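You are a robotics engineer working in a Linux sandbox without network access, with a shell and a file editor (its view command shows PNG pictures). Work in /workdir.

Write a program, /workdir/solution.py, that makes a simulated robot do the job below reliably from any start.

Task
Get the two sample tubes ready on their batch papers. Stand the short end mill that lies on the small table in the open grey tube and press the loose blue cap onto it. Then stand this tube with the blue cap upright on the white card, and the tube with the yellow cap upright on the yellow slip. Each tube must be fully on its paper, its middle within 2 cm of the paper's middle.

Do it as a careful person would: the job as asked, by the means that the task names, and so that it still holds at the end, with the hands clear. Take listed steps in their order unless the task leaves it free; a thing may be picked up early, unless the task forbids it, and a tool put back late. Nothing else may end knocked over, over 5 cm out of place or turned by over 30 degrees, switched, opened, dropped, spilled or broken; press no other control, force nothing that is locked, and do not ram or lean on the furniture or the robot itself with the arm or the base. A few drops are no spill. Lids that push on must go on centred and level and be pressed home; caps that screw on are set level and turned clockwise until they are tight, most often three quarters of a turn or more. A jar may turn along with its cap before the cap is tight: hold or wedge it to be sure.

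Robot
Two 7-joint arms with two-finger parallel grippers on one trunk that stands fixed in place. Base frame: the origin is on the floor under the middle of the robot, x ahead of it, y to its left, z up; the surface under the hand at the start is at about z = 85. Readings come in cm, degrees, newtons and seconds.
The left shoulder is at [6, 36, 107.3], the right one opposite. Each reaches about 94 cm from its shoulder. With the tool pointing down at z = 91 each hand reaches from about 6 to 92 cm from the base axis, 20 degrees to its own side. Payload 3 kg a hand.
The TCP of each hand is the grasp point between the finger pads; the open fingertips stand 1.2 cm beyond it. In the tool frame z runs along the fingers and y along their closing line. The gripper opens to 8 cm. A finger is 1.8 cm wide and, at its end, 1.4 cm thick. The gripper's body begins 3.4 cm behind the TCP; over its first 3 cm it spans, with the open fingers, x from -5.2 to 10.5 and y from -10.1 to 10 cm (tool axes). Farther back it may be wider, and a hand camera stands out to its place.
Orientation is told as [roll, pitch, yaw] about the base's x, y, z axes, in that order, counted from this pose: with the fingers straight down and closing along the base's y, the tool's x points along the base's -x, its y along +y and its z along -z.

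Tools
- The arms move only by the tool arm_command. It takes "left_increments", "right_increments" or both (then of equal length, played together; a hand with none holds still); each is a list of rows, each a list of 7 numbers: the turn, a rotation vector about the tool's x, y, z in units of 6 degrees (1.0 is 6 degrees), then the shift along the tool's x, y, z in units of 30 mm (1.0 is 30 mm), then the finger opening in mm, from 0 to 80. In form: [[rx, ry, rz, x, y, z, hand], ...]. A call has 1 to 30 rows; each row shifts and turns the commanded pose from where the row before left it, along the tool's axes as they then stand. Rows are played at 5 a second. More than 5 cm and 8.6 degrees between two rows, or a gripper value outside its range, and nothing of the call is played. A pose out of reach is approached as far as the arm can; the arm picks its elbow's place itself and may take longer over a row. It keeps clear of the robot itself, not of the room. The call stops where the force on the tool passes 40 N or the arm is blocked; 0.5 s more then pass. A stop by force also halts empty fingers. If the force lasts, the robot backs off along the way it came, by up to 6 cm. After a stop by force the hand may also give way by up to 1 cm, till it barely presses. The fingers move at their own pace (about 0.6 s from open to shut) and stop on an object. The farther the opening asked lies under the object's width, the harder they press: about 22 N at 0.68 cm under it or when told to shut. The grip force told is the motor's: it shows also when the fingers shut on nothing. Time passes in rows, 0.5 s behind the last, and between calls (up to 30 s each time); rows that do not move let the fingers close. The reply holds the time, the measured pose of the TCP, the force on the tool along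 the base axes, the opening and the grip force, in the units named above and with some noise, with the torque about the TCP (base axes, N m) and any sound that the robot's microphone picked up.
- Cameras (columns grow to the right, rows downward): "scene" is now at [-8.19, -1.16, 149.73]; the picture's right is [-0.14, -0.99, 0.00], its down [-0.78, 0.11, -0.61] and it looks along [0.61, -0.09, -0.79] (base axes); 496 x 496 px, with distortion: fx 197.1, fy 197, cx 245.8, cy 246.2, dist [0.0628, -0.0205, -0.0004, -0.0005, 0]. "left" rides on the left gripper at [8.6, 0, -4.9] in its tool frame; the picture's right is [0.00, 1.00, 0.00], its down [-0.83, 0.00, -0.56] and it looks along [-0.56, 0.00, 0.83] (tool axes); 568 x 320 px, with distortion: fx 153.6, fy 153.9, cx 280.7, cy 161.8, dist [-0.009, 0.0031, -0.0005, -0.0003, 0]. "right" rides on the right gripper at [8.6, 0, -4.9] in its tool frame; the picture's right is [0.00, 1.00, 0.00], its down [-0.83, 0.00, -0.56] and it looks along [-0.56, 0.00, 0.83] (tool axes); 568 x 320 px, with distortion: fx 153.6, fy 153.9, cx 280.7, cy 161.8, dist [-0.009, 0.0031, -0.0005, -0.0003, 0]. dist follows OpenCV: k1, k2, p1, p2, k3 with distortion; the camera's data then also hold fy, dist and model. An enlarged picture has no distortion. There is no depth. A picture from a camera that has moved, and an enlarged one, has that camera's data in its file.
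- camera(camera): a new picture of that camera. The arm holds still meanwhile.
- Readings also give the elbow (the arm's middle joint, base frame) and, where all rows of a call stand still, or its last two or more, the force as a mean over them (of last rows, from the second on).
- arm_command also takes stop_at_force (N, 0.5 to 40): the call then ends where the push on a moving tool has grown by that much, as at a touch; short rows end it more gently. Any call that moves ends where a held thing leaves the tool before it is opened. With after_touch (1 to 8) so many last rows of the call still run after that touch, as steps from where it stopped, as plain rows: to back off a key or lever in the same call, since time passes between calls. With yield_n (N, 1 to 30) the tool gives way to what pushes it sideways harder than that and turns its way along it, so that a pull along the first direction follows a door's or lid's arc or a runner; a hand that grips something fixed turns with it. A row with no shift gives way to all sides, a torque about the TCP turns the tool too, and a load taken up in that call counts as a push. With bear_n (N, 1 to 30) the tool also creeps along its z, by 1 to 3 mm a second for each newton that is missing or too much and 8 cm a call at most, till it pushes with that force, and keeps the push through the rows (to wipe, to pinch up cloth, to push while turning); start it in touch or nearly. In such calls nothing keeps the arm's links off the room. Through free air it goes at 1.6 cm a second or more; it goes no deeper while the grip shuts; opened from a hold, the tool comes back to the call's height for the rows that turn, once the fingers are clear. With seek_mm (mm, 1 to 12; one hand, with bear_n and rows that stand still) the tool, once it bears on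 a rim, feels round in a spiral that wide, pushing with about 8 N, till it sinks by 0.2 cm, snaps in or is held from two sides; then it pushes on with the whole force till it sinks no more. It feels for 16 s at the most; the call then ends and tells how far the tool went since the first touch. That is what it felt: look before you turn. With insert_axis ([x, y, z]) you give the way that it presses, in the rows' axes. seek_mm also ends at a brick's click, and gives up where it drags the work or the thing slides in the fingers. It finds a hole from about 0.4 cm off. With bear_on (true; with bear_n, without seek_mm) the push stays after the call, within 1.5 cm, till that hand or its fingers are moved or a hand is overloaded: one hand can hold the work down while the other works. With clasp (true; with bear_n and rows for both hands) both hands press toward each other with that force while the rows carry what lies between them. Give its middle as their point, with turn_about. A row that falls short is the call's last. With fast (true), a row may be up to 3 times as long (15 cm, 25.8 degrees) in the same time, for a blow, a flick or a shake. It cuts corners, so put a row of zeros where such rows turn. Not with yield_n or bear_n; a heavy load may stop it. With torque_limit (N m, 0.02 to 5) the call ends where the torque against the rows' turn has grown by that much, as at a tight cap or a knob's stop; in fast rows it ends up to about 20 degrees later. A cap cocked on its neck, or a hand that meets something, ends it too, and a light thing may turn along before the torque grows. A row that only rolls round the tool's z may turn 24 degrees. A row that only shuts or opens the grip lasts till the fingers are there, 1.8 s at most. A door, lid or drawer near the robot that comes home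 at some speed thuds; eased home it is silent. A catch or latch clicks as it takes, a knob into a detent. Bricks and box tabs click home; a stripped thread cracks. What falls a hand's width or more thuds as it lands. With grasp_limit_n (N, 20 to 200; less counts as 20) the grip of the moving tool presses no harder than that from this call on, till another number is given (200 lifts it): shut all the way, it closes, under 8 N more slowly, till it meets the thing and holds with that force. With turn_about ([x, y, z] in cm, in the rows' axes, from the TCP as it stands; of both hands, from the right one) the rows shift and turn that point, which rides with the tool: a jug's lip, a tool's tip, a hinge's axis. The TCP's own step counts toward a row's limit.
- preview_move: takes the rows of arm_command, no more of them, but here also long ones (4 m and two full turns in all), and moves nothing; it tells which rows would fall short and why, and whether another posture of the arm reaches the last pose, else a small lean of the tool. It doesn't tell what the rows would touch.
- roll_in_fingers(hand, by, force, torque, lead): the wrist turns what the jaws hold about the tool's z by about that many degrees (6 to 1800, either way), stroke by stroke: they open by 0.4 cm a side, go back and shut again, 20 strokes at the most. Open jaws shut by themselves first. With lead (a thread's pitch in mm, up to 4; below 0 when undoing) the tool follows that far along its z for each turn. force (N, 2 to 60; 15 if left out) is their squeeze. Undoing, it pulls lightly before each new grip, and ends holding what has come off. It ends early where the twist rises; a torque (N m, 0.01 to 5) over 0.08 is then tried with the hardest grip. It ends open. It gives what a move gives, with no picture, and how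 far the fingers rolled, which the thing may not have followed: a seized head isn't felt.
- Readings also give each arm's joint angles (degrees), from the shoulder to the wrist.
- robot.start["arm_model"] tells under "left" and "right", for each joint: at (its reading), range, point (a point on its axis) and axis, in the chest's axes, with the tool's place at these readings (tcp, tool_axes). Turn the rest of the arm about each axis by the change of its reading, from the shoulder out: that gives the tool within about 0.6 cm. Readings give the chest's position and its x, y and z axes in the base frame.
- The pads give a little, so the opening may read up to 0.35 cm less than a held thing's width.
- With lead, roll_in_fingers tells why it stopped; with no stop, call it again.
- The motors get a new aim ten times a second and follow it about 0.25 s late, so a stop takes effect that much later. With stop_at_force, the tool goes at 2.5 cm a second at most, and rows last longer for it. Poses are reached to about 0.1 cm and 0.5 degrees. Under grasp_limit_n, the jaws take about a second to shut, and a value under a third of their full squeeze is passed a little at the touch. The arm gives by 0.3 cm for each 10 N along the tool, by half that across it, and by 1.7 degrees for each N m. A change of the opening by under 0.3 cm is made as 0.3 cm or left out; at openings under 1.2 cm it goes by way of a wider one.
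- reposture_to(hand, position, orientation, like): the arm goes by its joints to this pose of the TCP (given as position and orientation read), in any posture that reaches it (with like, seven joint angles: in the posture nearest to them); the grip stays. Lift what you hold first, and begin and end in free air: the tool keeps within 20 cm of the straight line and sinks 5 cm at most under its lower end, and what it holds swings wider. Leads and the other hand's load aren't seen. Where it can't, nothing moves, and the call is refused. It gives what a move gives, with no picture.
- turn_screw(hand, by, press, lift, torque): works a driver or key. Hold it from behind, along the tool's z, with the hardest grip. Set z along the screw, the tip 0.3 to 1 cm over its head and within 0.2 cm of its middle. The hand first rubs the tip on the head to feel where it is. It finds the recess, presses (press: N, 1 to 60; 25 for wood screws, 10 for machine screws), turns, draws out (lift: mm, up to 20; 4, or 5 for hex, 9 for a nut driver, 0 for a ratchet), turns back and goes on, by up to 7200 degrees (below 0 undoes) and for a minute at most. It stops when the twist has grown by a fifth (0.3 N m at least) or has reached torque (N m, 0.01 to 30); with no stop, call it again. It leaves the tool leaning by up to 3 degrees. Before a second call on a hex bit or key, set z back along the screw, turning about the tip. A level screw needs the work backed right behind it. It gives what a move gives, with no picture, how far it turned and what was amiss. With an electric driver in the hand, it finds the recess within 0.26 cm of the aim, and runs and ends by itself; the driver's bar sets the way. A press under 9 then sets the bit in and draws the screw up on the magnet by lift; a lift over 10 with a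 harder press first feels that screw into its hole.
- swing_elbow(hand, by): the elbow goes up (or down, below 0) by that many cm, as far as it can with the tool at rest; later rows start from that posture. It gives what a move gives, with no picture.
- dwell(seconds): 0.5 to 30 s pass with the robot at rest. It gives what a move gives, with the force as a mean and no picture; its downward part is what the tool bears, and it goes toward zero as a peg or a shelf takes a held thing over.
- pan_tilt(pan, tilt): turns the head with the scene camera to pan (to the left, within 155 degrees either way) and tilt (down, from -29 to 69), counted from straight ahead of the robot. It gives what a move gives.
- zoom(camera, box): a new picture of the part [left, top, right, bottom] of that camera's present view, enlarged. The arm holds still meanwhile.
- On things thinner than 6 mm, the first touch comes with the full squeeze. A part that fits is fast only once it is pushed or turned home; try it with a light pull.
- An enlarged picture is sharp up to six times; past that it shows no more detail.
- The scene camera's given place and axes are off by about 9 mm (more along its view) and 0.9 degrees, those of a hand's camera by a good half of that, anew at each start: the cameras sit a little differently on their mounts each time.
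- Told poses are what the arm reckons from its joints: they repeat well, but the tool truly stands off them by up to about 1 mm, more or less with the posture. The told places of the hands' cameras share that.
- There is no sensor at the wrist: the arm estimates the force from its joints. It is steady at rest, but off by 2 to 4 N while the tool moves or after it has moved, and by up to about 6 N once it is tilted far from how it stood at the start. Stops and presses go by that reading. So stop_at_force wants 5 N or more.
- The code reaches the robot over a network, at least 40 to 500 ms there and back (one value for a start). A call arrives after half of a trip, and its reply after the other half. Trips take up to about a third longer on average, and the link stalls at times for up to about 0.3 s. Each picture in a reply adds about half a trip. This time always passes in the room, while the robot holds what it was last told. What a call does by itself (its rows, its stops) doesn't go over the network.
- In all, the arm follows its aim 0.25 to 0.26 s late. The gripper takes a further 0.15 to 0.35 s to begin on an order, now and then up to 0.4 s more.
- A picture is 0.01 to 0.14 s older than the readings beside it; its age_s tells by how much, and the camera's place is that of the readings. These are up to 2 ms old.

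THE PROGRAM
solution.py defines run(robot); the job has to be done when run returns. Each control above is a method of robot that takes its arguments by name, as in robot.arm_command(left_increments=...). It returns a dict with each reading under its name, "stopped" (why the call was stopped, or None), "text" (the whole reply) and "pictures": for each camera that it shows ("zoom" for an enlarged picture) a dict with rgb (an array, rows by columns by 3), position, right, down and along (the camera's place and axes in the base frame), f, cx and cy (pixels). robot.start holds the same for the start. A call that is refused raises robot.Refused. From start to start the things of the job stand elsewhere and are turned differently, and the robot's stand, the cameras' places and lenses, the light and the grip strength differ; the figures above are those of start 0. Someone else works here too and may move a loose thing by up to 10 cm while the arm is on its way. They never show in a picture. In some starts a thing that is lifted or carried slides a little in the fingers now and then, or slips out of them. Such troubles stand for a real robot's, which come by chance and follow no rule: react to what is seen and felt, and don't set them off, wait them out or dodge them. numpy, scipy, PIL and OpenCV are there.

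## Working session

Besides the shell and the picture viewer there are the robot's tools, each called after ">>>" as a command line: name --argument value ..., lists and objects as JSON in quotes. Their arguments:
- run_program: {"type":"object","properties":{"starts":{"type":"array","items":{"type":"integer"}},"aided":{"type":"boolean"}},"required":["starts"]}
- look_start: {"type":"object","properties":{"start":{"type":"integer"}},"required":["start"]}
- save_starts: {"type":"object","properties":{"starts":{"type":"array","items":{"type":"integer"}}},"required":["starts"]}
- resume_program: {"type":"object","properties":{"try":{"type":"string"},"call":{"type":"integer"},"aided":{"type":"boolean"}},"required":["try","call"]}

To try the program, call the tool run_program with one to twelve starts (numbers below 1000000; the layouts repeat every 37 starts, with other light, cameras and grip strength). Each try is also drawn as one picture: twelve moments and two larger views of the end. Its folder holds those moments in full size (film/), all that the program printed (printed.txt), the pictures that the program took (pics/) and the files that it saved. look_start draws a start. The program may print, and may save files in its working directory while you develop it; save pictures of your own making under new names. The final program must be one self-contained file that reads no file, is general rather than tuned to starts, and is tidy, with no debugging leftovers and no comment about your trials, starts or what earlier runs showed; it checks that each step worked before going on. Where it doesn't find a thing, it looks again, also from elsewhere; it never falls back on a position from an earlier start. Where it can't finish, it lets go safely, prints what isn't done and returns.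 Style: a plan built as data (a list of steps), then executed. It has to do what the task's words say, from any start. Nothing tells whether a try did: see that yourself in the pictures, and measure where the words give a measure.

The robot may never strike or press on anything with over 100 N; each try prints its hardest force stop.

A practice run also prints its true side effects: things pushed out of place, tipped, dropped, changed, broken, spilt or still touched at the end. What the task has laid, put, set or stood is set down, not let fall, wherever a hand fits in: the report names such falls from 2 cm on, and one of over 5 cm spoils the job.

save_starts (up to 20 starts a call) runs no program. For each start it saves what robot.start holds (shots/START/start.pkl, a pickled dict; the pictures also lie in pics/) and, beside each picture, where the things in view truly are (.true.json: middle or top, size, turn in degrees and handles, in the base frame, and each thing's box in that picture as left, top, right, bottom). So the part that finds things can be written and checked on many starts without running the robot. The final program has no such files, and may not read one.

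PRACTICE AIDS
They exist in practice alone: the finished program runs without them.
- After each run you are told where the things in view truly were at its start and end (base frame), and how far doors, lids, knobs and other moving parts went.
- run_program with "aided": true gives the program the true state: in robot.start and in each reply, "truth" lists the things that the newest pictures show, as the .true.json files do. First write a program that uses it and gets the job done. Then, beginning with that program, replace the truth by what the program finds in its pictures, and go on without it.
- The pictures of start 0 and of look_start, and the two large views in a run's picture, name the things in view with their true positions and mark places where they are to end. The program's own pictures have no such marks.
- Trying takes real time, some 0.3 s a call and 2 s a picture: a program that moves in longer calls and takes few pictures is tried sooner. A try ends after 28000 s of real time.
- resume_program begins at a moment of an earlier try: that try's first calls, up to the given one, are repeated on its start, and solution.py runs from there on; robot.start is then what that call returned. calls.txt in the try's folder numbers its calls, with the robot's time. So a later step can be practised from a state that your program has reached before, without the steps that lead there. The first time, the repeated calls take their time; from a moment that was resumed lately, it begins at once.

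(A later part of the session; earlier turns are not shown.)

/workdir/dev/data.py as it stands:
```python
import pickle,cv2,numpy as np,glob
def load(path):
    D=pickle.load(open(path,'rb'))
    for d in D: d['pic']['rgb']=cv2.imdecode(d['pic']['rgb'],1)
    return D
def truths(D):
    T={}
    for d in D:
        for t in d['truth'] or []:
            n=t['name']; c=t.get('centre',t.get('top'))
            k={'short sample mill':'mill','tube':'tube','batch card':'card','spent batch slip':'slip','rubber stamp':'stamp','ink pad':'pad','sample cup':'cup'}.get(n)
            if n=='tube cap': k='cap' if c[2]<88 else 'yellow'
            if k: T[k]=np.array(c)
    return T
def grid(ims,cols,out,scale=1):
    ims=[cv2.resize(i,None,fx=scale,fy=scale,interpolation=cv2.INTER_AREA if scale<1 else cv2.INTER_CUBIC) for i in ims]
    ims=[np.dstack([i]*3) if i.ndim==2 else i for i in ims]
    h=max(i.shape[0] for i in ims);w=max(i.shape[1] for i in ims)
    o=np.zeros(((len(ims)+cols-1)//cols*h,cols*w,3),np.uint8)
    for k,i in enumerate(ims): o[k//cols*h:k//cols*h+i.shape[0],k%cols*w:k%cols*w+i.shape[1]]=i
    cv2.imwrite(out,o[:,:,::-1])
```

View /workdir/dev/m.png

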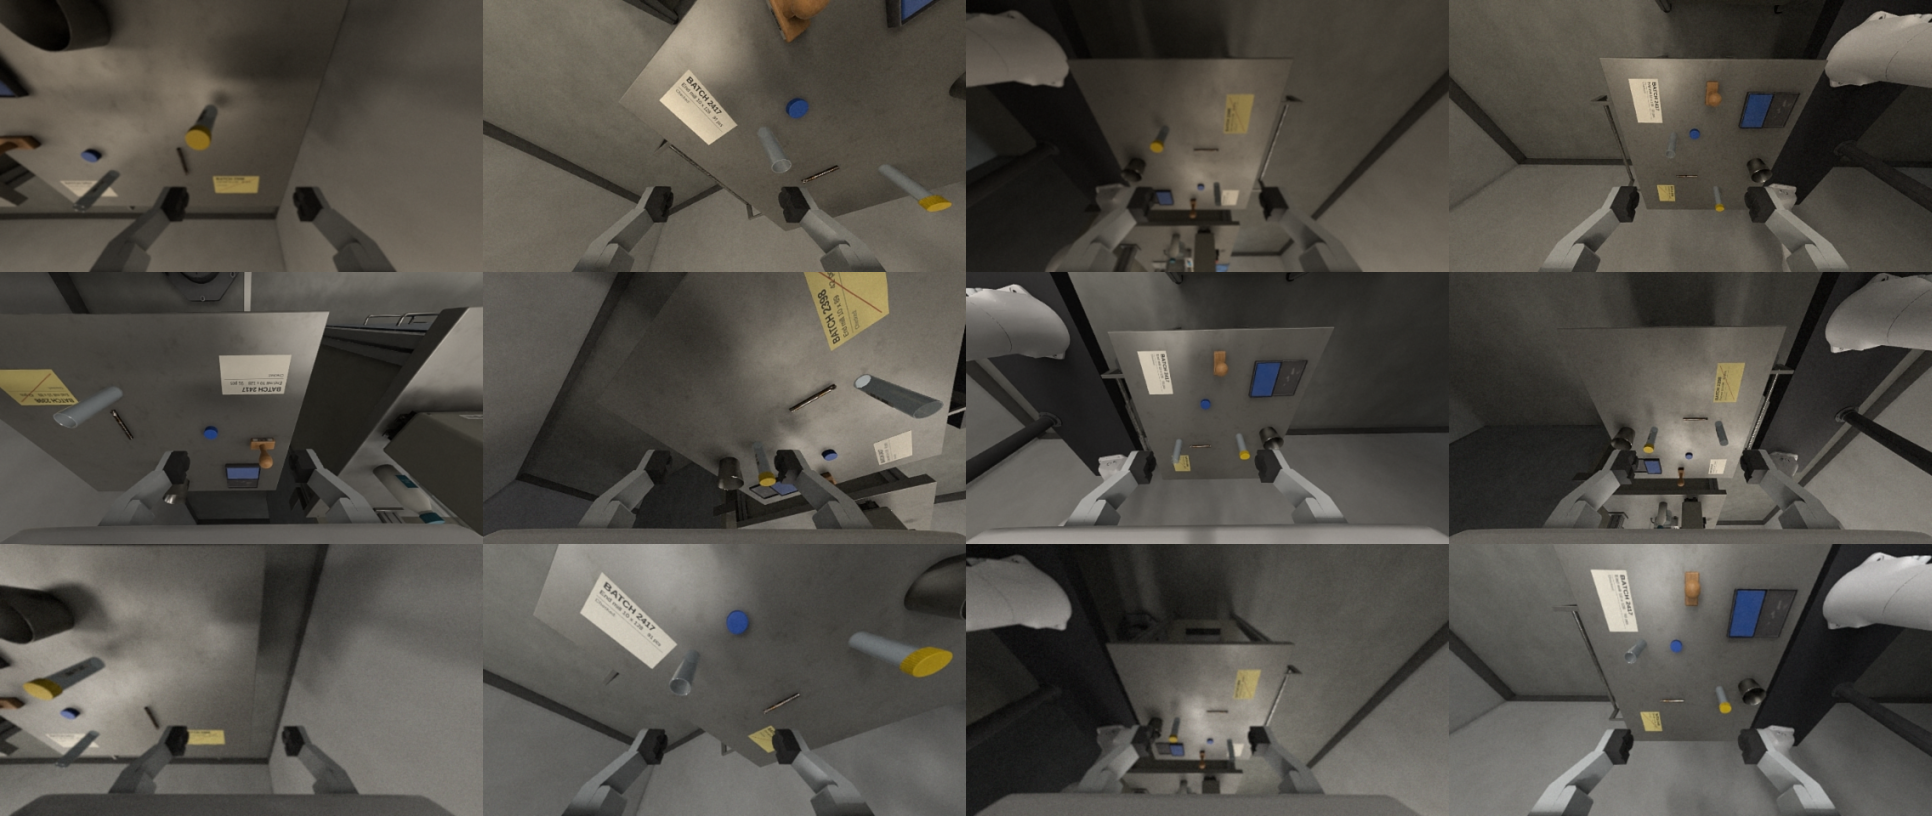

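```bash
cd /workdir; cat > dev/t1.py <<'E'
import sys; sys.path.insert(0,'dev')
from data import *
def project(p,P):
    d=P-p['position']; z=np.maximum(d@p['along'],1e-3); x=d@p['right']/z; y=d@p['down']/z
    if 'dist' in p:
        k1,k2,p1,p2,_=p['dist']; r2=np.minimum(x*x+y*y,6); k=1+k1*r2+k2*r2*r2
        x,y=x*k+2*p1*x*y+p2*(r2+2*x*x), y*k+p1*(r2+2*y*y)+2*p2*x*y
    return np.stack([p['cx']+p['f']*x,p['cy']+p.get('fy',p['f'])*y],-1).astype(np.float32)
X,Y=np.meshgrid(np.arange(100,15,-.33),np.arange(65,-65,-.33),indexing='ij')
def rect(p,im,z=85): 
    u=project(p,np.dstack([X,Y,0*X+z])); return cv2.remap(im,u[...,0],u[...,1],cv2.INTER_LINEAR)
if __name__=='__main__':
    ims=[]
    for s in (1,7,8,9):
        D={d['name']:d for d in load(f'runs/007_start{s}/data.pkl')}
        for n in ('z0','p2_left'):
            p=D[n]['pic']; 
            L=np.log(cv2.GaussianBlur(p['rgb'].astype(np.float32),(0,0),1)+8)
            c=L[...,2]-L[...,0]; R=rect(p,c); c=c-np.median(R[80:200,120:280])
            ims+= [rect(p,p['rgb']),np.clip(128+rect(p,c)*600,0,255).astype(np.uint8)]
    grid(ims,4,'dev/m.png')
E
python3 dev/t1.py
```

```text
(no output)
```

View /workdir/dev/m.png

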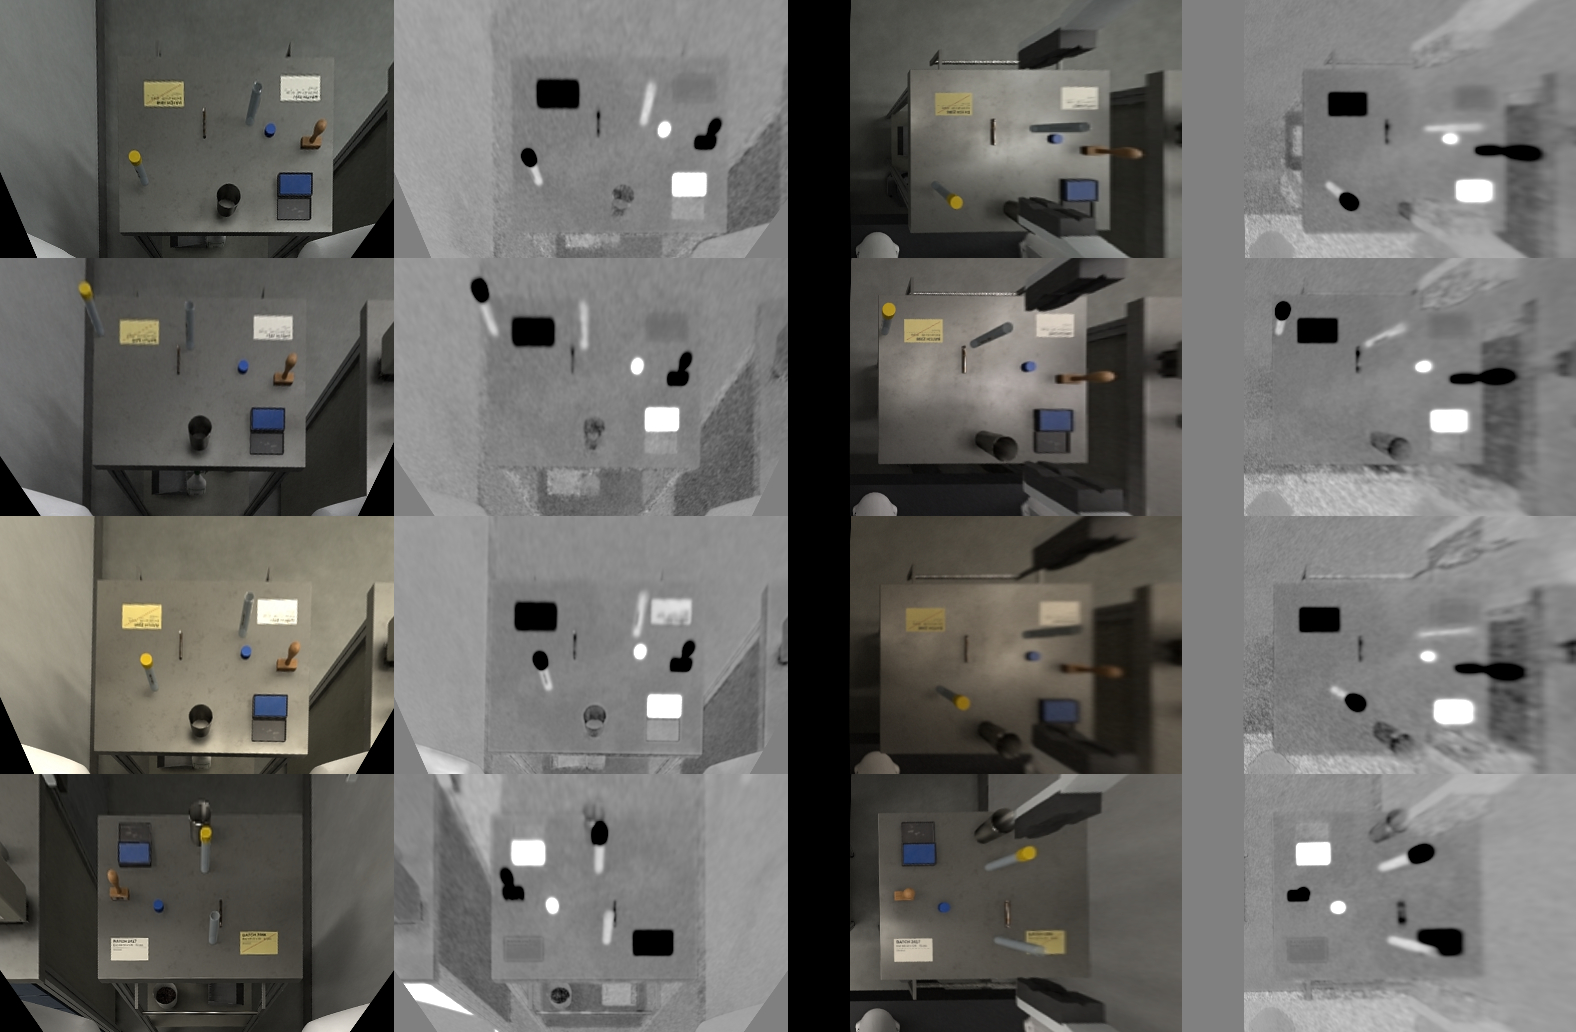

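```bash
cd /workdir; cat > dev/t2.py <<'E'
import sys; sys.path.insert(0,'dev')
from t1 import *
from collections import defaultdict
np.set_printoptions(precision=2,suppress=True,linewidth=200)
S=defaultdict(list)
for path in sorted(glob.glob('runs/007_*/data.pkl')):
    D=load(path); T=truths(D); wb=defaultdict(list)
    for d in D:
        p=d['pic']
        if d['name'].endswith('scene'): continue
        L=np.log(cv2.GaussianBlur(p['rgb'].astype(np.float32),(0,0),1)+8)
        F=np.dstack([L[...,2]-L[...,0],L[...,1]-(L[...,0]+L[...,2])/2,L.mean(2)])
        H,W=F.shape[:2]
        def at(P):
            u=np.round(project(p,np.array(P,float))).astype(int).reshape(-1,2); u=u[(u[:,0]>=0)&(u[:,0]<W)&(u[:,1]>=0)&(u[:,1]<H)]
            return F[u[:,1],u[:,0]]
        c=(T['card']+T['slip'])/2; c[0]=T['cap'][0]
        tb=np.median(at([c+[x,y,0] for x in np.arange(-20,20) for y in np.arange(-30,30)]),0)
        wb[d['name'].split('_')[-1].strip('012')].append(tb[:2])
        S['wholepic'].append(np.median(F.reshape(-1,3),0)-tb)
        for k,z,r in (('card',85,1.5),('slip',85,1.5),('cap',86.4,.4),('yellow',94.7,.4),('stamp',86.5,.4),('tube',90,.3),('cup',88,1)):
            if d['name'][0]=='z' and r<1: continue
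            v=at([[T[k][0]+a,T[k][1]+b,z] for a in(-r,0,r) for b in(-r,0,r)])
            if len(v)==9: S[k].append(np.median(v,0)-tb)
    print(path[5:17],{k:(np.mean(v,0),np.ptp(v,0)) for k,v in wb.items()}.__repr__().replace('array',''))
for k,v in S.items():
    print(k,len(v),*[np.percentile(np.array(v)[:,i],[3,10,50,90,97]) for i in range(3)])
E
python3 dev/t2.py
```

```text
007_start0/d {'right': (([-0.05,  0.03], dtype=float32), ([0., 0.], dtype=float32)), 'left': (([-0.03,  0.03], dtype=float32), ([0., 0.], dtype=float32)), 'z': (([0.01, 0.04], dtype=float32), ([0., 0.], dtype=float32))}
007_start1/d {'right': (([-0.36, -0.01], dtype=float32), ([0., 0.], dtype=float32)), 'left': (([-0.07,  0.02], dtype=float32), ([0.02, 0.  ], dtype=float32)), 'z': (([-0.05,  0.03], dtype=float32), ([0.01, 0.  ], dtype=float32))}
007_start10/ {'right': (([-0.11,  0.03], dtype=float32), ([0., 0.], dtype=float32)), 'left': (([-0.03,  0.02], dtype=float32), ([0.02, 0.  ], dtype=float32)), 'z': (([-0.07,  0.02], dtype=float32), ([0.01, 0.  ], dtype=float32))}
007_start13/ {'right': (([-0.06,  0.04], dtype=float32), ([0., 0.], dtype=float32)), 'left': (([0.01, 0.04], dtype=float32), ([0.02, 0.  ], dtype=float32)), 'z': (([-0.05,  0.05], dtype=float32), ([0.01, 0.  ], dtype=float32))}
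007_start16/ {'right': (([-0.1 ,  0.04], dtype=float32), ([0.  , 0.01], dtype=float32)), 'left': (([-0.13,  0.05], dtype=float32), ([0., 0.], dtype=float32)), 'z': (([-0.08,  0.05], dtype=float32), ([0., 0.], dtype=float32))}
007_start19/ {'right': (([-0.07,  0.02], dtype=float32), ([0., 0.], dtype=float32)), 'left': (([-0.1 ,  0.02], dtype=float32), ([0.01, 0.  ], dtype=float32)), 'z': (([-0.13,  0.01], dtype=float32), ([0., 0.], dtype=float32))}
007_start3/d {'right': (([-0.11,  0.04], dtype=float32), ([0.01, 0.  ], dtype=float32)), 'left': (([0.07, 0.08], dtype=float32), ([0., 0.], dtype=float32)), 'z': (([-0.06,  0.04], dtype=float32), ([0., 0.], dtype=float32))}
007_start4/d {'right': (([-0.08,  0.03], dtype=float32), ([0., 0.], dtype=float32)), 'left': (([-0.05,  0.03], dtype=float32), ([0., 0.], dtype=float32)), 'z': (([-0.16,  0.02], dtype=float32), ([0.01, 0.  ], dtype=float32))}
007_start5/d {'right': (([-0.11,  0.04], dtype=float32), ([0., 0.], dtype=float32)), 'left': (([-0.07,  0.04], dtype=float32), ([0.01, 0.  ], dtype=float32)), 'z': (([-0.1 ,  0.03], dtype=float32), ([0., 0.], dtype=float32))}
007_start7/d {'right': (([-0.02,  0.02], dtype=float32), ([0., 0.], dtype=float32)), 'left': (([-0.08,  0.  ], dtype=float32), ([0.01, 0.  ], dtype=float32)), 'z': (([-0.04,  0.01], dtype=float32), ([0., 0.], dtype=float32))}
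007_start8/d {'right': (([-0.21,  0.03], dtype=float32), ([0.01, 0.  ], dtype=float32)), 'left': (([-0.22,  0.03], dtype=float32), ([0.01, 0.  ], dtype=float32)), 'z': (([-0.19,  0.04], dtype=float32), ([0.01, 0.  ], dtype=float32))}
007_start9/d {'right': (([-0.13,  0.02], dtype=float32), ([0., 0.], dtype=float32)), 'left': (([-0.12,  0.02], dtype=float32), ([0., 0.], dtype=float32)), 'z': (([-0.11,  0.03], dtype=float32), ([0.01, 0.  ], dtype=float32))}
wholepic 132 [-0.    0.01  0.02  0.04  0.05] [-0.01 -0.01 -0.    0.    0.  ] [-0.54 -0.34 -0.06  0.05  0.19]
card 106 [-0.04 -0.03 -0.02  0.    0.07] [-0.01 -0.    0.    0.01  0.01] [-0.37  0.35  0.71  0.87  0.93]
slip 116 [-0.45 -0.44 -0.42 -0.35  0.04] [-0.    0.12  0.15  0.16  0.16] [-0.1   0.03  0.31  0.5   0.53]
cap 95 [0.06 0.21 0.91 1.16 1.25] [-0.13 -0.12 -0.1  -0.06 -0.01] [-0.69 -0.31 -0.06  0.11  0.17]
stamp 82 [-0.78 -0.71 -0.59 -0.33 -0.09] [-0.01  0.    0.03  0.05  0.07] [-1.05 -0.79 -0.37  0.19  0.32]
tube 87 [0.04 0.05 0.12 0.16 0.19] [-0.01 -0.01  0.    0.01  0.02] [-0.81 -0.73 -0.24  0.34  0.38]
yellow 79 [-1.77 -1.64 -1.22 -0.32  0.01] [-0.    0.09  0.46  0.67  0.74] [-0.43 -0.37 -0.07  0.21  0.24]
cup 102 [-0.11 -0.09 -0.06 -0.02  0.  ] [-0.    0.    0.01  0.03  0.03] [-1.65 -1.48 -0.89 -0.39 -0.27]
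```

```bash
cd /workdir; mkdir -p src; cat > dev/t3.py <<'E'
import sys; sys.path.insert(0,'dev')
from t1 import *
ims=[]
for s in (7,9):
    D=load(f'runs/007_start{s}/data.pkl'); T=truths(D); D={d['name']:d for d in D}
    import t1
    c=T['cup']+[25 if s==7 else -25,0,0]
    t1.X,t1.Y=np.meshgrid(c[0]+np.arange(35,-35,-.125),np.arange(40,-40,-.125),indexing='ij')
    for n in ('p2_left','p2_right'):
        im=rect(D[n]['pic'],D[n]['pic']['rgb']).copy()
        for x in (-27.5,27.5): cv2.line(im,(0,int((35-x)*8)),(640,int((35-x)*8)),(255,0,0),1)
        for y in (-35,35): cv2.line(im,(int((40-y)*8),0),(int((40-y)*8),560),(255,0,0),1)
        ims.append(im)
grid(ims,4,'dev/m.png',0.75)
E
python3 dev/t3.py
```

```text
(no output)
```

View /workdir/dev/m.png

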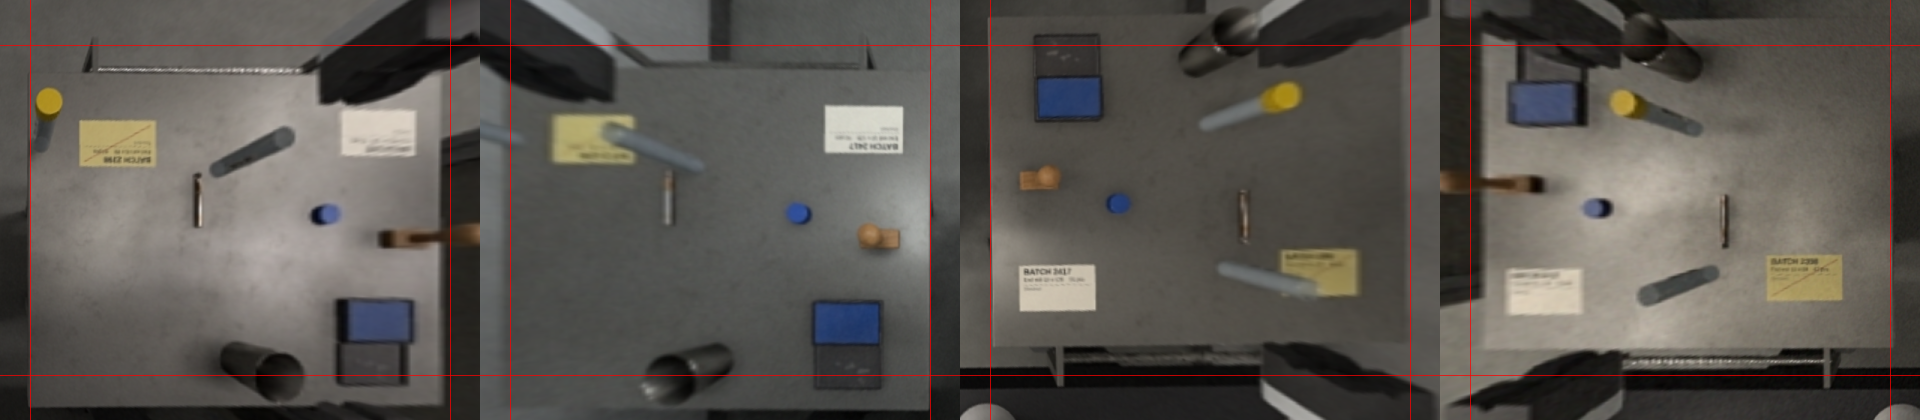

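```bash
cd /workdir; ls; ls dev src runs; cat dev/lib0.py; cat dev/data.py; cat dev/t1.py; cat solution.py
```

```text
dev
pics
runs
shots
solution.py
src
start0
dev:
data.py
lib0.py
m.png
mont.py
t1.py
t2.py
t3.py

runs:
002_start0
003_start0
004_start6
005_start6
006_start6
007_start0
007_start1
007_start10
007_start13
007_start16
007_start19
007_start3
007_start4
007_start5
007_start7
007_start8
007_start9

src:
import numpy as np, cv2, pickle
from scipy.spatial.transform import Rotation as Rot
np.set_printoptions(precision=2,suppress=True,linewidth=200)
R0=np.diag([-1.,1,-1])
def pose(s,h): return np.array(s[h+'_position']), Rot.from_euler('xyz',s[h+'_orientation'],degrees=True).as_matrix()@R0
def ori(yaw,pitch=0): return Rot.from_euler('z',yaw,degrees=True).as_matrix()@R0@Rot.from_euler('y',pitch,degrees=True).as_matrix()
def proj(p,P):
    d=np.array(P)-p['position']; z=d@p['along']
    return np.array([p['cx']+p['f']*(d@p['right'])/z,p['cy']+p['f']*(d@p['down'])/z])
class B:
    def __init__(s,robot): s.r=robot; s.s=robot.start; s.w={h:robot.start[h+'_width']*10 for h in('left','right')}; s.c={h:pose(s.s,h) for h in ('left','right')}
    def rep(b,h,tag=''):
        s=b.s; print(tag,'t',s['t'],h,'F',s[h+'_contact_force'],'w',s[h+'_width'],s[h+'_grip_force'],[l[:90] for l in s['text'].split('\n') if not l.startswith(('left_','right_','t:','chest','head')) and 'joints allow' not in l])
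    def move(b,h,p,R=None,w=None,v=3,hold=0,**kw):
        p=np.array(p,float); p0,Ra=b.c[h]
        if R is None: R=Ra
        if w is not None: b.w[h]=w
        rv=Rot.from_matrix(Ra.T@R).as_rotvec()
        n=int(max(np.linalg.norm(p-p0)/v,np.degrees(np.linalg.norm(rv))/6))+1
        rows=[];Rc=Ra
        for i in range(n):
            rows.append(list(np.degrees(rv)/n/6)+list(Rc.T@(p-p0)/n/3)+[b.w[h]]); Rc=Rc@Rot.from_rotvec(rv/n).as_matrix()
        rows+=[[0]*6+[b.w[h]]]*hold
        for i in range(0,len(rows),30):
            b.s=b.r.arm_command(**{h+'_increments':rows[i:i+30]},**kw)
            if b.s['stopped']: break
        pm,Rm=pose(b.s,h)
        b.c[h]=(p,R) if not b.s['stopped'] and 'reach' not in b.s['text'] else (pm,Rm)
        b.rep(h,f'move {p} err {pm-p} {np.degrees(Rot.from_matrix(Rm@R.T).as_rotvec())}')
    def grip(b,h,w,n=3,**kw):
        b.w[h]=w; b.s=b.r.arm_command(**{h+'_increments':[[0]*6+[w]]*n},**kw); b.rep(h,f'grip {w}')
    def zoom(b,c,P,half):
        r=b.r.camera(camera=c); p=r['pictures'][c]
        u=proj(p,P); H,W=p['rgb'].shape[:2]; u=np.clip(u,half,[W-half,H-half])
        r=b.r.zoom(camera=c,box=[int(u[0]-half),int(u[1]-half),int(u[0]+half),int(u[1]+half)])
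        b.truth(r); return r
    def truth(b,r=None):
        r=r or b.r.camera(camera='scene')
        b.T=r.get('truth',[])
        print('   TRUTH',[(t['name'].split()[-1],t['centre'],t.get('tilt')) for t in r.get('truth',[]) if t['name'] in('short sample mill','short tool tube','tube cap') and t['centre'][1]<20])
import pickle,cv2,numpy as np,glob
def load(path):
    D=pickle.load(open(path,'rb'))
    for d in D: d['pic']['rgb']=cv2.imdecode(d['pic']['rgb'],1)
    return D
def truths(D):
    T={}
    for d in D:
        for t in d['truth'] or []:
            n=t['name']; c=t.get('centre',t.get('top'))
            k={'short sample mill':'mill','tube':'tube','batch card':'card','spent batch slip':'slip','rubber stamp':'stamp','ink pad':'pad','sample cup':'cup'}.get(n)
            if n=='tube cap': k='cap' if c[2]<88 else 'yellow'
            if k: T[k]=np.array(c)
    return T
def grid(ims,cols,out,scale=1):
    ims=[cv2.resize(i,None,fx=scale,fy=scale,interpolation=cv2.INTER_AREA if scale<1 else cv2.INTER_CUBIC) for i in ims]
    ims=[np.dstack([i]*3) if i.ndim==2 else i for i in ims]
    h=max(i.shape[0] for i in ims);w=max(i.shape[1] for i in ims)
    o=np.zeros(((len(ims)+cols-1)//cols*h,cols*w,3),np.uint8)
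    for k,i in enumerate(ims): o[k//cols*h:k//cols*h+i.shape[0],k%cols*w:k%cols*w+i.shape[1]]=i
    cv2.imwrite(out,o[:,:,::-1])
import sys; sys.path.insert(0,'dev')
from data import *
def project(p,P):
    d=P-p['position']; z=np.maximum(d@p['along'],1e-3); x=d@p['right']/z; y=d@p['down']/z
    if 'dist' in p:
        k1,k2,p1,p2,_=p['dist']; r2=np.minimum(x*x+y*y,6); k=1+k1*r2+k2*r2*r2
        x,y=x*k+2*p1*x*y+p2*(r2+2*x*x), y*k+p1*(r2+2*y*y)+2*p2*x*y
    return np.stack([p['cx']+p['f']*x,p['cy']+p.get('fy',p['f'])*y],-1).astype(np.float32)
X,Y=np.meshgrid(np.arange(100,15,-.33),np.arange(65,-65,-.33),indexing='ij')
def rect(p,im,z=85): 
    u=project(p,np.dstack([X,Y,0*X+z])); return cv2.remap(im,u[...,0],u[...,1],cv2.INTER_LINEAR)
if __name__=='__main__':
    ims=[]
    for s in (1,7,8,9):
        D={d['name']:d for d in load(f'runs/007_start{s}/data.pkl')}
        for n in ('z0','p2_left'):
            p=D[n]['pic']; 
            L=np.log(cv2.GaussianBlur(p['rgb'].astype(np.float32),(0,0),1)+8)
            c=L[...,2]-L[...,0]; R=rect(p,c); c=c-np.median(R[80:200,120:280])
            ims+= [rect(p,p['rgb']),np.clip(128+rect(p,c)*600,0,255).astype(np.uint8)]
    grid(ims,4,'dev/m.png')
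import numpy as np, cv2, pickle
from scipy.spatial.transform import Rotation as Rot
np.set_printoptions(precision=2,suppress=True,linewidth=200)
R0=np.diag([-1.,1,-1])
def pose(s,h): return np.array(s[h+'_position']), Rot.from_euler('xyz',s[h+'_orientation'],degrees=True).as_matrix()@R0
def ori(yaw,pitch=0): return Rot.from_euler('z',yaw,degrees=True).as_matrix()@R0@Rot.from_euler('y',pitch,degrees=True).as_matrix()
def proj(p,P):
    d=np.array(P)-p['position']; z=d@p['along']
    return np.array([p['cx']+p['f']*(d@p['right'])/z,p['cy']+p['f']*(d@p['down'])/z])
class B:
    def __init__(s,robot): s.r=robot; s.s=robot.start; s.w={h:robot.start[h+'_width']*10 for h in('left','right')}; s.c={h:pose(s.s,h) for h in ('left','right')}
    def rep(b,h,tag=''):
        s=b.s; print(tag,'t',s['t'],h,'F',s[h+'_contact_force'],'w',s[h+'_width'],s[h+'_grip_force'],[l[:90] for l in s['text'].split('\n') if not l.startswith(('left_','right_','t:','chest','head')) and 'joints allow' not in l])
    def move(b,h,p,R=None,w=None,v=3,hold=0,**kw):
        p=np.array(p,float); p0,Ra=b.c[h]
        if R is None: R=Ra
        if w is not None: b.w[h]=w
        rv=Rot.from_matrix(Ra.T@R).as_rotvec()
        n=int(max(np.linalg.norm(p-p0)/v,np.degrees(np.linalg.norm(rv))/6))+1
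        rows=[];Rc=Ra
        for i in range(n):
            rows.append(list(np.degrees(rv)/n/6)+list(Rc.T@(p-p0)/n/3)+[b.w[h]]); Rc=Rc@Rot.from_rotvec(rv/n).as_matrix()
        rows+=[[0]*6+[b.w[h]]]*hold
        for i in range(0,len(rows),30):
            b.s=b.r.arm_command(**{h+'_increments':rows[i:i+30]},**kw)
            if b.s['stopped']: break
        pm,Rm=pose(b.s,h)
        b.c[h]=(p,R) if not b.s['stopped'] and 'reach' not in b.s['text'] else (pm,Rm)
        b.rep(h,f'move {p} err {pm-p} {np.degrees(Rot.from_matrix(Rm@R.T).as_rotvec())}')
    def grip(b,h,w,n=3,**kw):
        b.w[h]=w; b.s=b.r.arm_command(**{h+'_increments':[[0]*6+[w]]*n},**kw); b.rep(h,f'grip {w}')
    def zoom(b,c,P,half):
        r=b.r.camera(camera=c); p=r['pictures'][c]
        u=proj(p,P); H,W=p['rgb'].shape[:2]; u=np.clip(u,half,[W-half,H-half])
        r=b.r.zoom(camera=c,box=[int(u[0]-half),int(u[1]-half),int(u[0]+half),int(u[1]+half)])
        b.truth(r); return r
    def truth(b,r=None):
        r=r or b.r.camera(camera='scene')
        b.T=r.get('truth',[])
        print('   TRUTH',[(t['name'].split()[-1],t['centre'],t.get('tilt')) for t in r.get('truth',[]) if t['name'] in('short sample mill','short tool tube','tube cap') and t['centre'][1]<20])
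def both(b,goals):
    rows={};n=1
    for h,(p,R) in goals.items():
        p0,Ra=b.c[h]; rv=Rot.from_matrix(Ra.T@R).as_rotvec()
        n=max(n,int(max(np.linalg.norm(p-p0)/4,np.degrees(np.linalg.norm(rv))/7))+1)
    for h,(p,R) in goals.items():
        p0,Ra=b.c[h]; rv=Rot.from_matrix(Ra.T@R).as_rotvec(); Rc=Ra; rr=[]
        for i in range(n):
            rr.append(list(np.degrees(rv)/n/6)+list(Rc.T@(p-p0)/n/3)+[80]); Rc=Rc@Rot.from_rotvec(rv/n).as_matrix()
        rows[h+'_increments']=rr; b.c[h]=(p,R)
    b.s=b.r.arm_command(**rows)
    for h in goals: b.rep(h,str(b.s[h+'_joint angles']))
def run(robot):
    b=B(robot); out=[]
    def keep(r,name):
        for c,p in r['pictures'].items():
            q=dict(p); q['rgb']=cv2.imencode('.png',p['rgb'])[1]
            out.append(dict(name=name if c=='zoom' else name+'_'+c,pic=q,truth=r.get('truth'),state={k:v for k,v in r.items() if k not in('pictures','truth')}))
    keep(robot.start,'start')
    for i,(x,y,z,yaw) in enumerate([(42,21,104,0),(64,22,103,-50),(56,28,117,-90)]):
        both(b,{'left':(np.array([x,y,z],float),ori(yaw)),'right':(np.array([x,-y,z],float),ori(-yaw))})
        for h in('left','right'): keep(robot.camera(camera=h),f'p{i}')
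    r=robot.camera(camera='scene'); keep(r,'p2'); p=r['pictures']['scene']
    for k,(y0,y1) in enumerate([(-52,52),(-5,45),(-45,5)]):
        U=np.array([proj(p,[x,y,z]) for x in(22,92) for y in(y0,y1) for z in(85,95)])
        lo=np.clip(U.min(0),0,496);hi=np.clip(U.max(0),0,496)
        keep(robot.zoom(camera='scene',box=[int(lo[0]),int(lo[1]),int(hi[0]),int(hi[1])]),f'z{k}')
    pickle.dump(out,open('data.pkl','wb'))
```

View /workdir/start0/pics/000_scene.png

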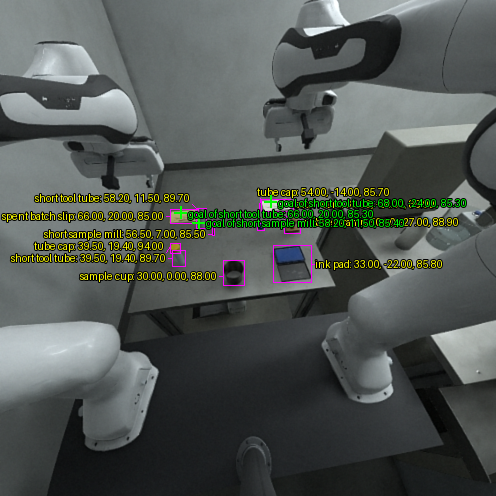

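```bash
cd /workdir; cat > dev/t4.py <<'E'
import sys; sys.path.insert(0,'dev')
from data import *
ims=[]
for s in (1,9):
    D={d['name']:d for d in load(f'runs/007_start{s}/data.pkl')}
    for n in ('p2_left','p2_right','z1'):
        p=D[n]['pic']; ims.append(p['rgb'])
grid(ims,3,'dev/m.png')
import json,glob
for s in range(20):
    T={}
    for f in glob.glob(f'shots/{s}/pics/*.true.json'):
        j=json.load(open(f))
        if s==0 and 'scene' in f: print(json.dumps(j)[:2500])
E
python3 dev/t4.py; ls shots/0 shots/0/pics
```

```text
{"time_s": 0.0, "things": [{"name": "short sample mill", "centre": [56.5, 7.0, 85.5], "size": [1.0, 1.0, 8.9], "yaw": 90.0, "tilt": 90, "foot_top_z": [85.0, 86.0], "box": [212, 220, 214, 235]}, {"name": "tube", "top": [58.2, 11.5, 85.4], "size": [1.6, 1.6], "yaw": 72.0}, {"name": "short tool tube", "centre": [58.2, 11.5, 89.7], "size": [2.8, 2.8, 9.4], "yaw": 72.0, "tilt": 0, "foot_top_z": [85.0, 94.4], "box": [196, 208, 206, 228]}, {"name": "batch card", "centre": [68.0, -24.0, 85.0], "size": [12.7, 7.6, 0.0], "yaw": 90.0, "tilt": 0, "foot_top_z": [85.0, 85.0], "box": [261, 199, 290, 211]}, {"name": "short tool tube", "centre": [39.5, 19.4, 89.7], "size": [2.8, 2.8, 9.4], "yaw": 55.0, "tilt": 0, "foot_top_z": [85.0, 94.4], "box": [172, 250, 185, 266]}, {"name": "spent batch slip", "centre": [66.0, 20.0, 85.0], "corners": [[62.2, 26.3, 85.0], [62.2, 13.6, 85.0], [69.8, 13.7, 85.0], [69.8, 26.3, 85.0]], "top_z": 85.1, "own_corners": [[69.8, 13.7, 85.0], [69.8, 26.3, 85.0], [62.2, 26.3, 85.0], [62.2, 13.6, 85.0]], "lies_open": 1.0, "box": [170, 209, 198, 223]}, {"name": "tube cap", "centre": [39.5, 19.4, 94.0], "size": [3.3, 3.2, 1.4], "yaw": 55.0, "tilt": 0, "foot_top_z": [93.3, 94.7], "box": [170, 243, 180, 253]}, {"name": "rubber stamp",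 "centre": [50.0, -27.0, 88.9], "size": [6.2, 3.2, 7.8], "yaw": 90.0, "tilt": 0, "foot_top_z": [85.0, 92.8], "handles": [[50.0, -27.0, 91.1]], "box": [284, 216, 300, 233]}, {"name": "tube cap", "centre": [54.0, -14.0, 85.7], "size": [3.3, 3.2, 1.4], "yaw": 90.0, "tilt": 0, "foot_top_z": [85.0, 86.4], "box": [257, 223, 264, 230]}, {"name": "ink pad", "centre": [33.0, -22.0, 85.8], "size": [11.0, 14.4, 1.6], "yaw": 90.0, "tilt": 0, "foot_top_z": [85.0, 86.6], "box": [273, 245, 311, 282]}, {"name": "emergency stop", "centre": [64.7, -62.0, 113.0], "handles": [[65.0, -62.0, 113.0]], "moves": "slides", "axis": [-1.0, 0.0, 0.0], "now": -0.0, "shut_open": [0.0, 0.8]}, {"name": "sample cup", "centre": [30.0, 0.0, 88.0], "size": [7.2, 7.0, 6.0], "yaw": 90.0, "tilt": 0, "foot_top_z": [85.0, 91.0], "box": [223, 260, 244, 285]}]}
shots/0:
pics
start.pkl

shots/0/pics:
000_left.json
000_left.png
000_left.true.json
000_right.json
000_right.png
000_right.true.json
000_scene.json
000_scene.png
000_scene.true.json
```

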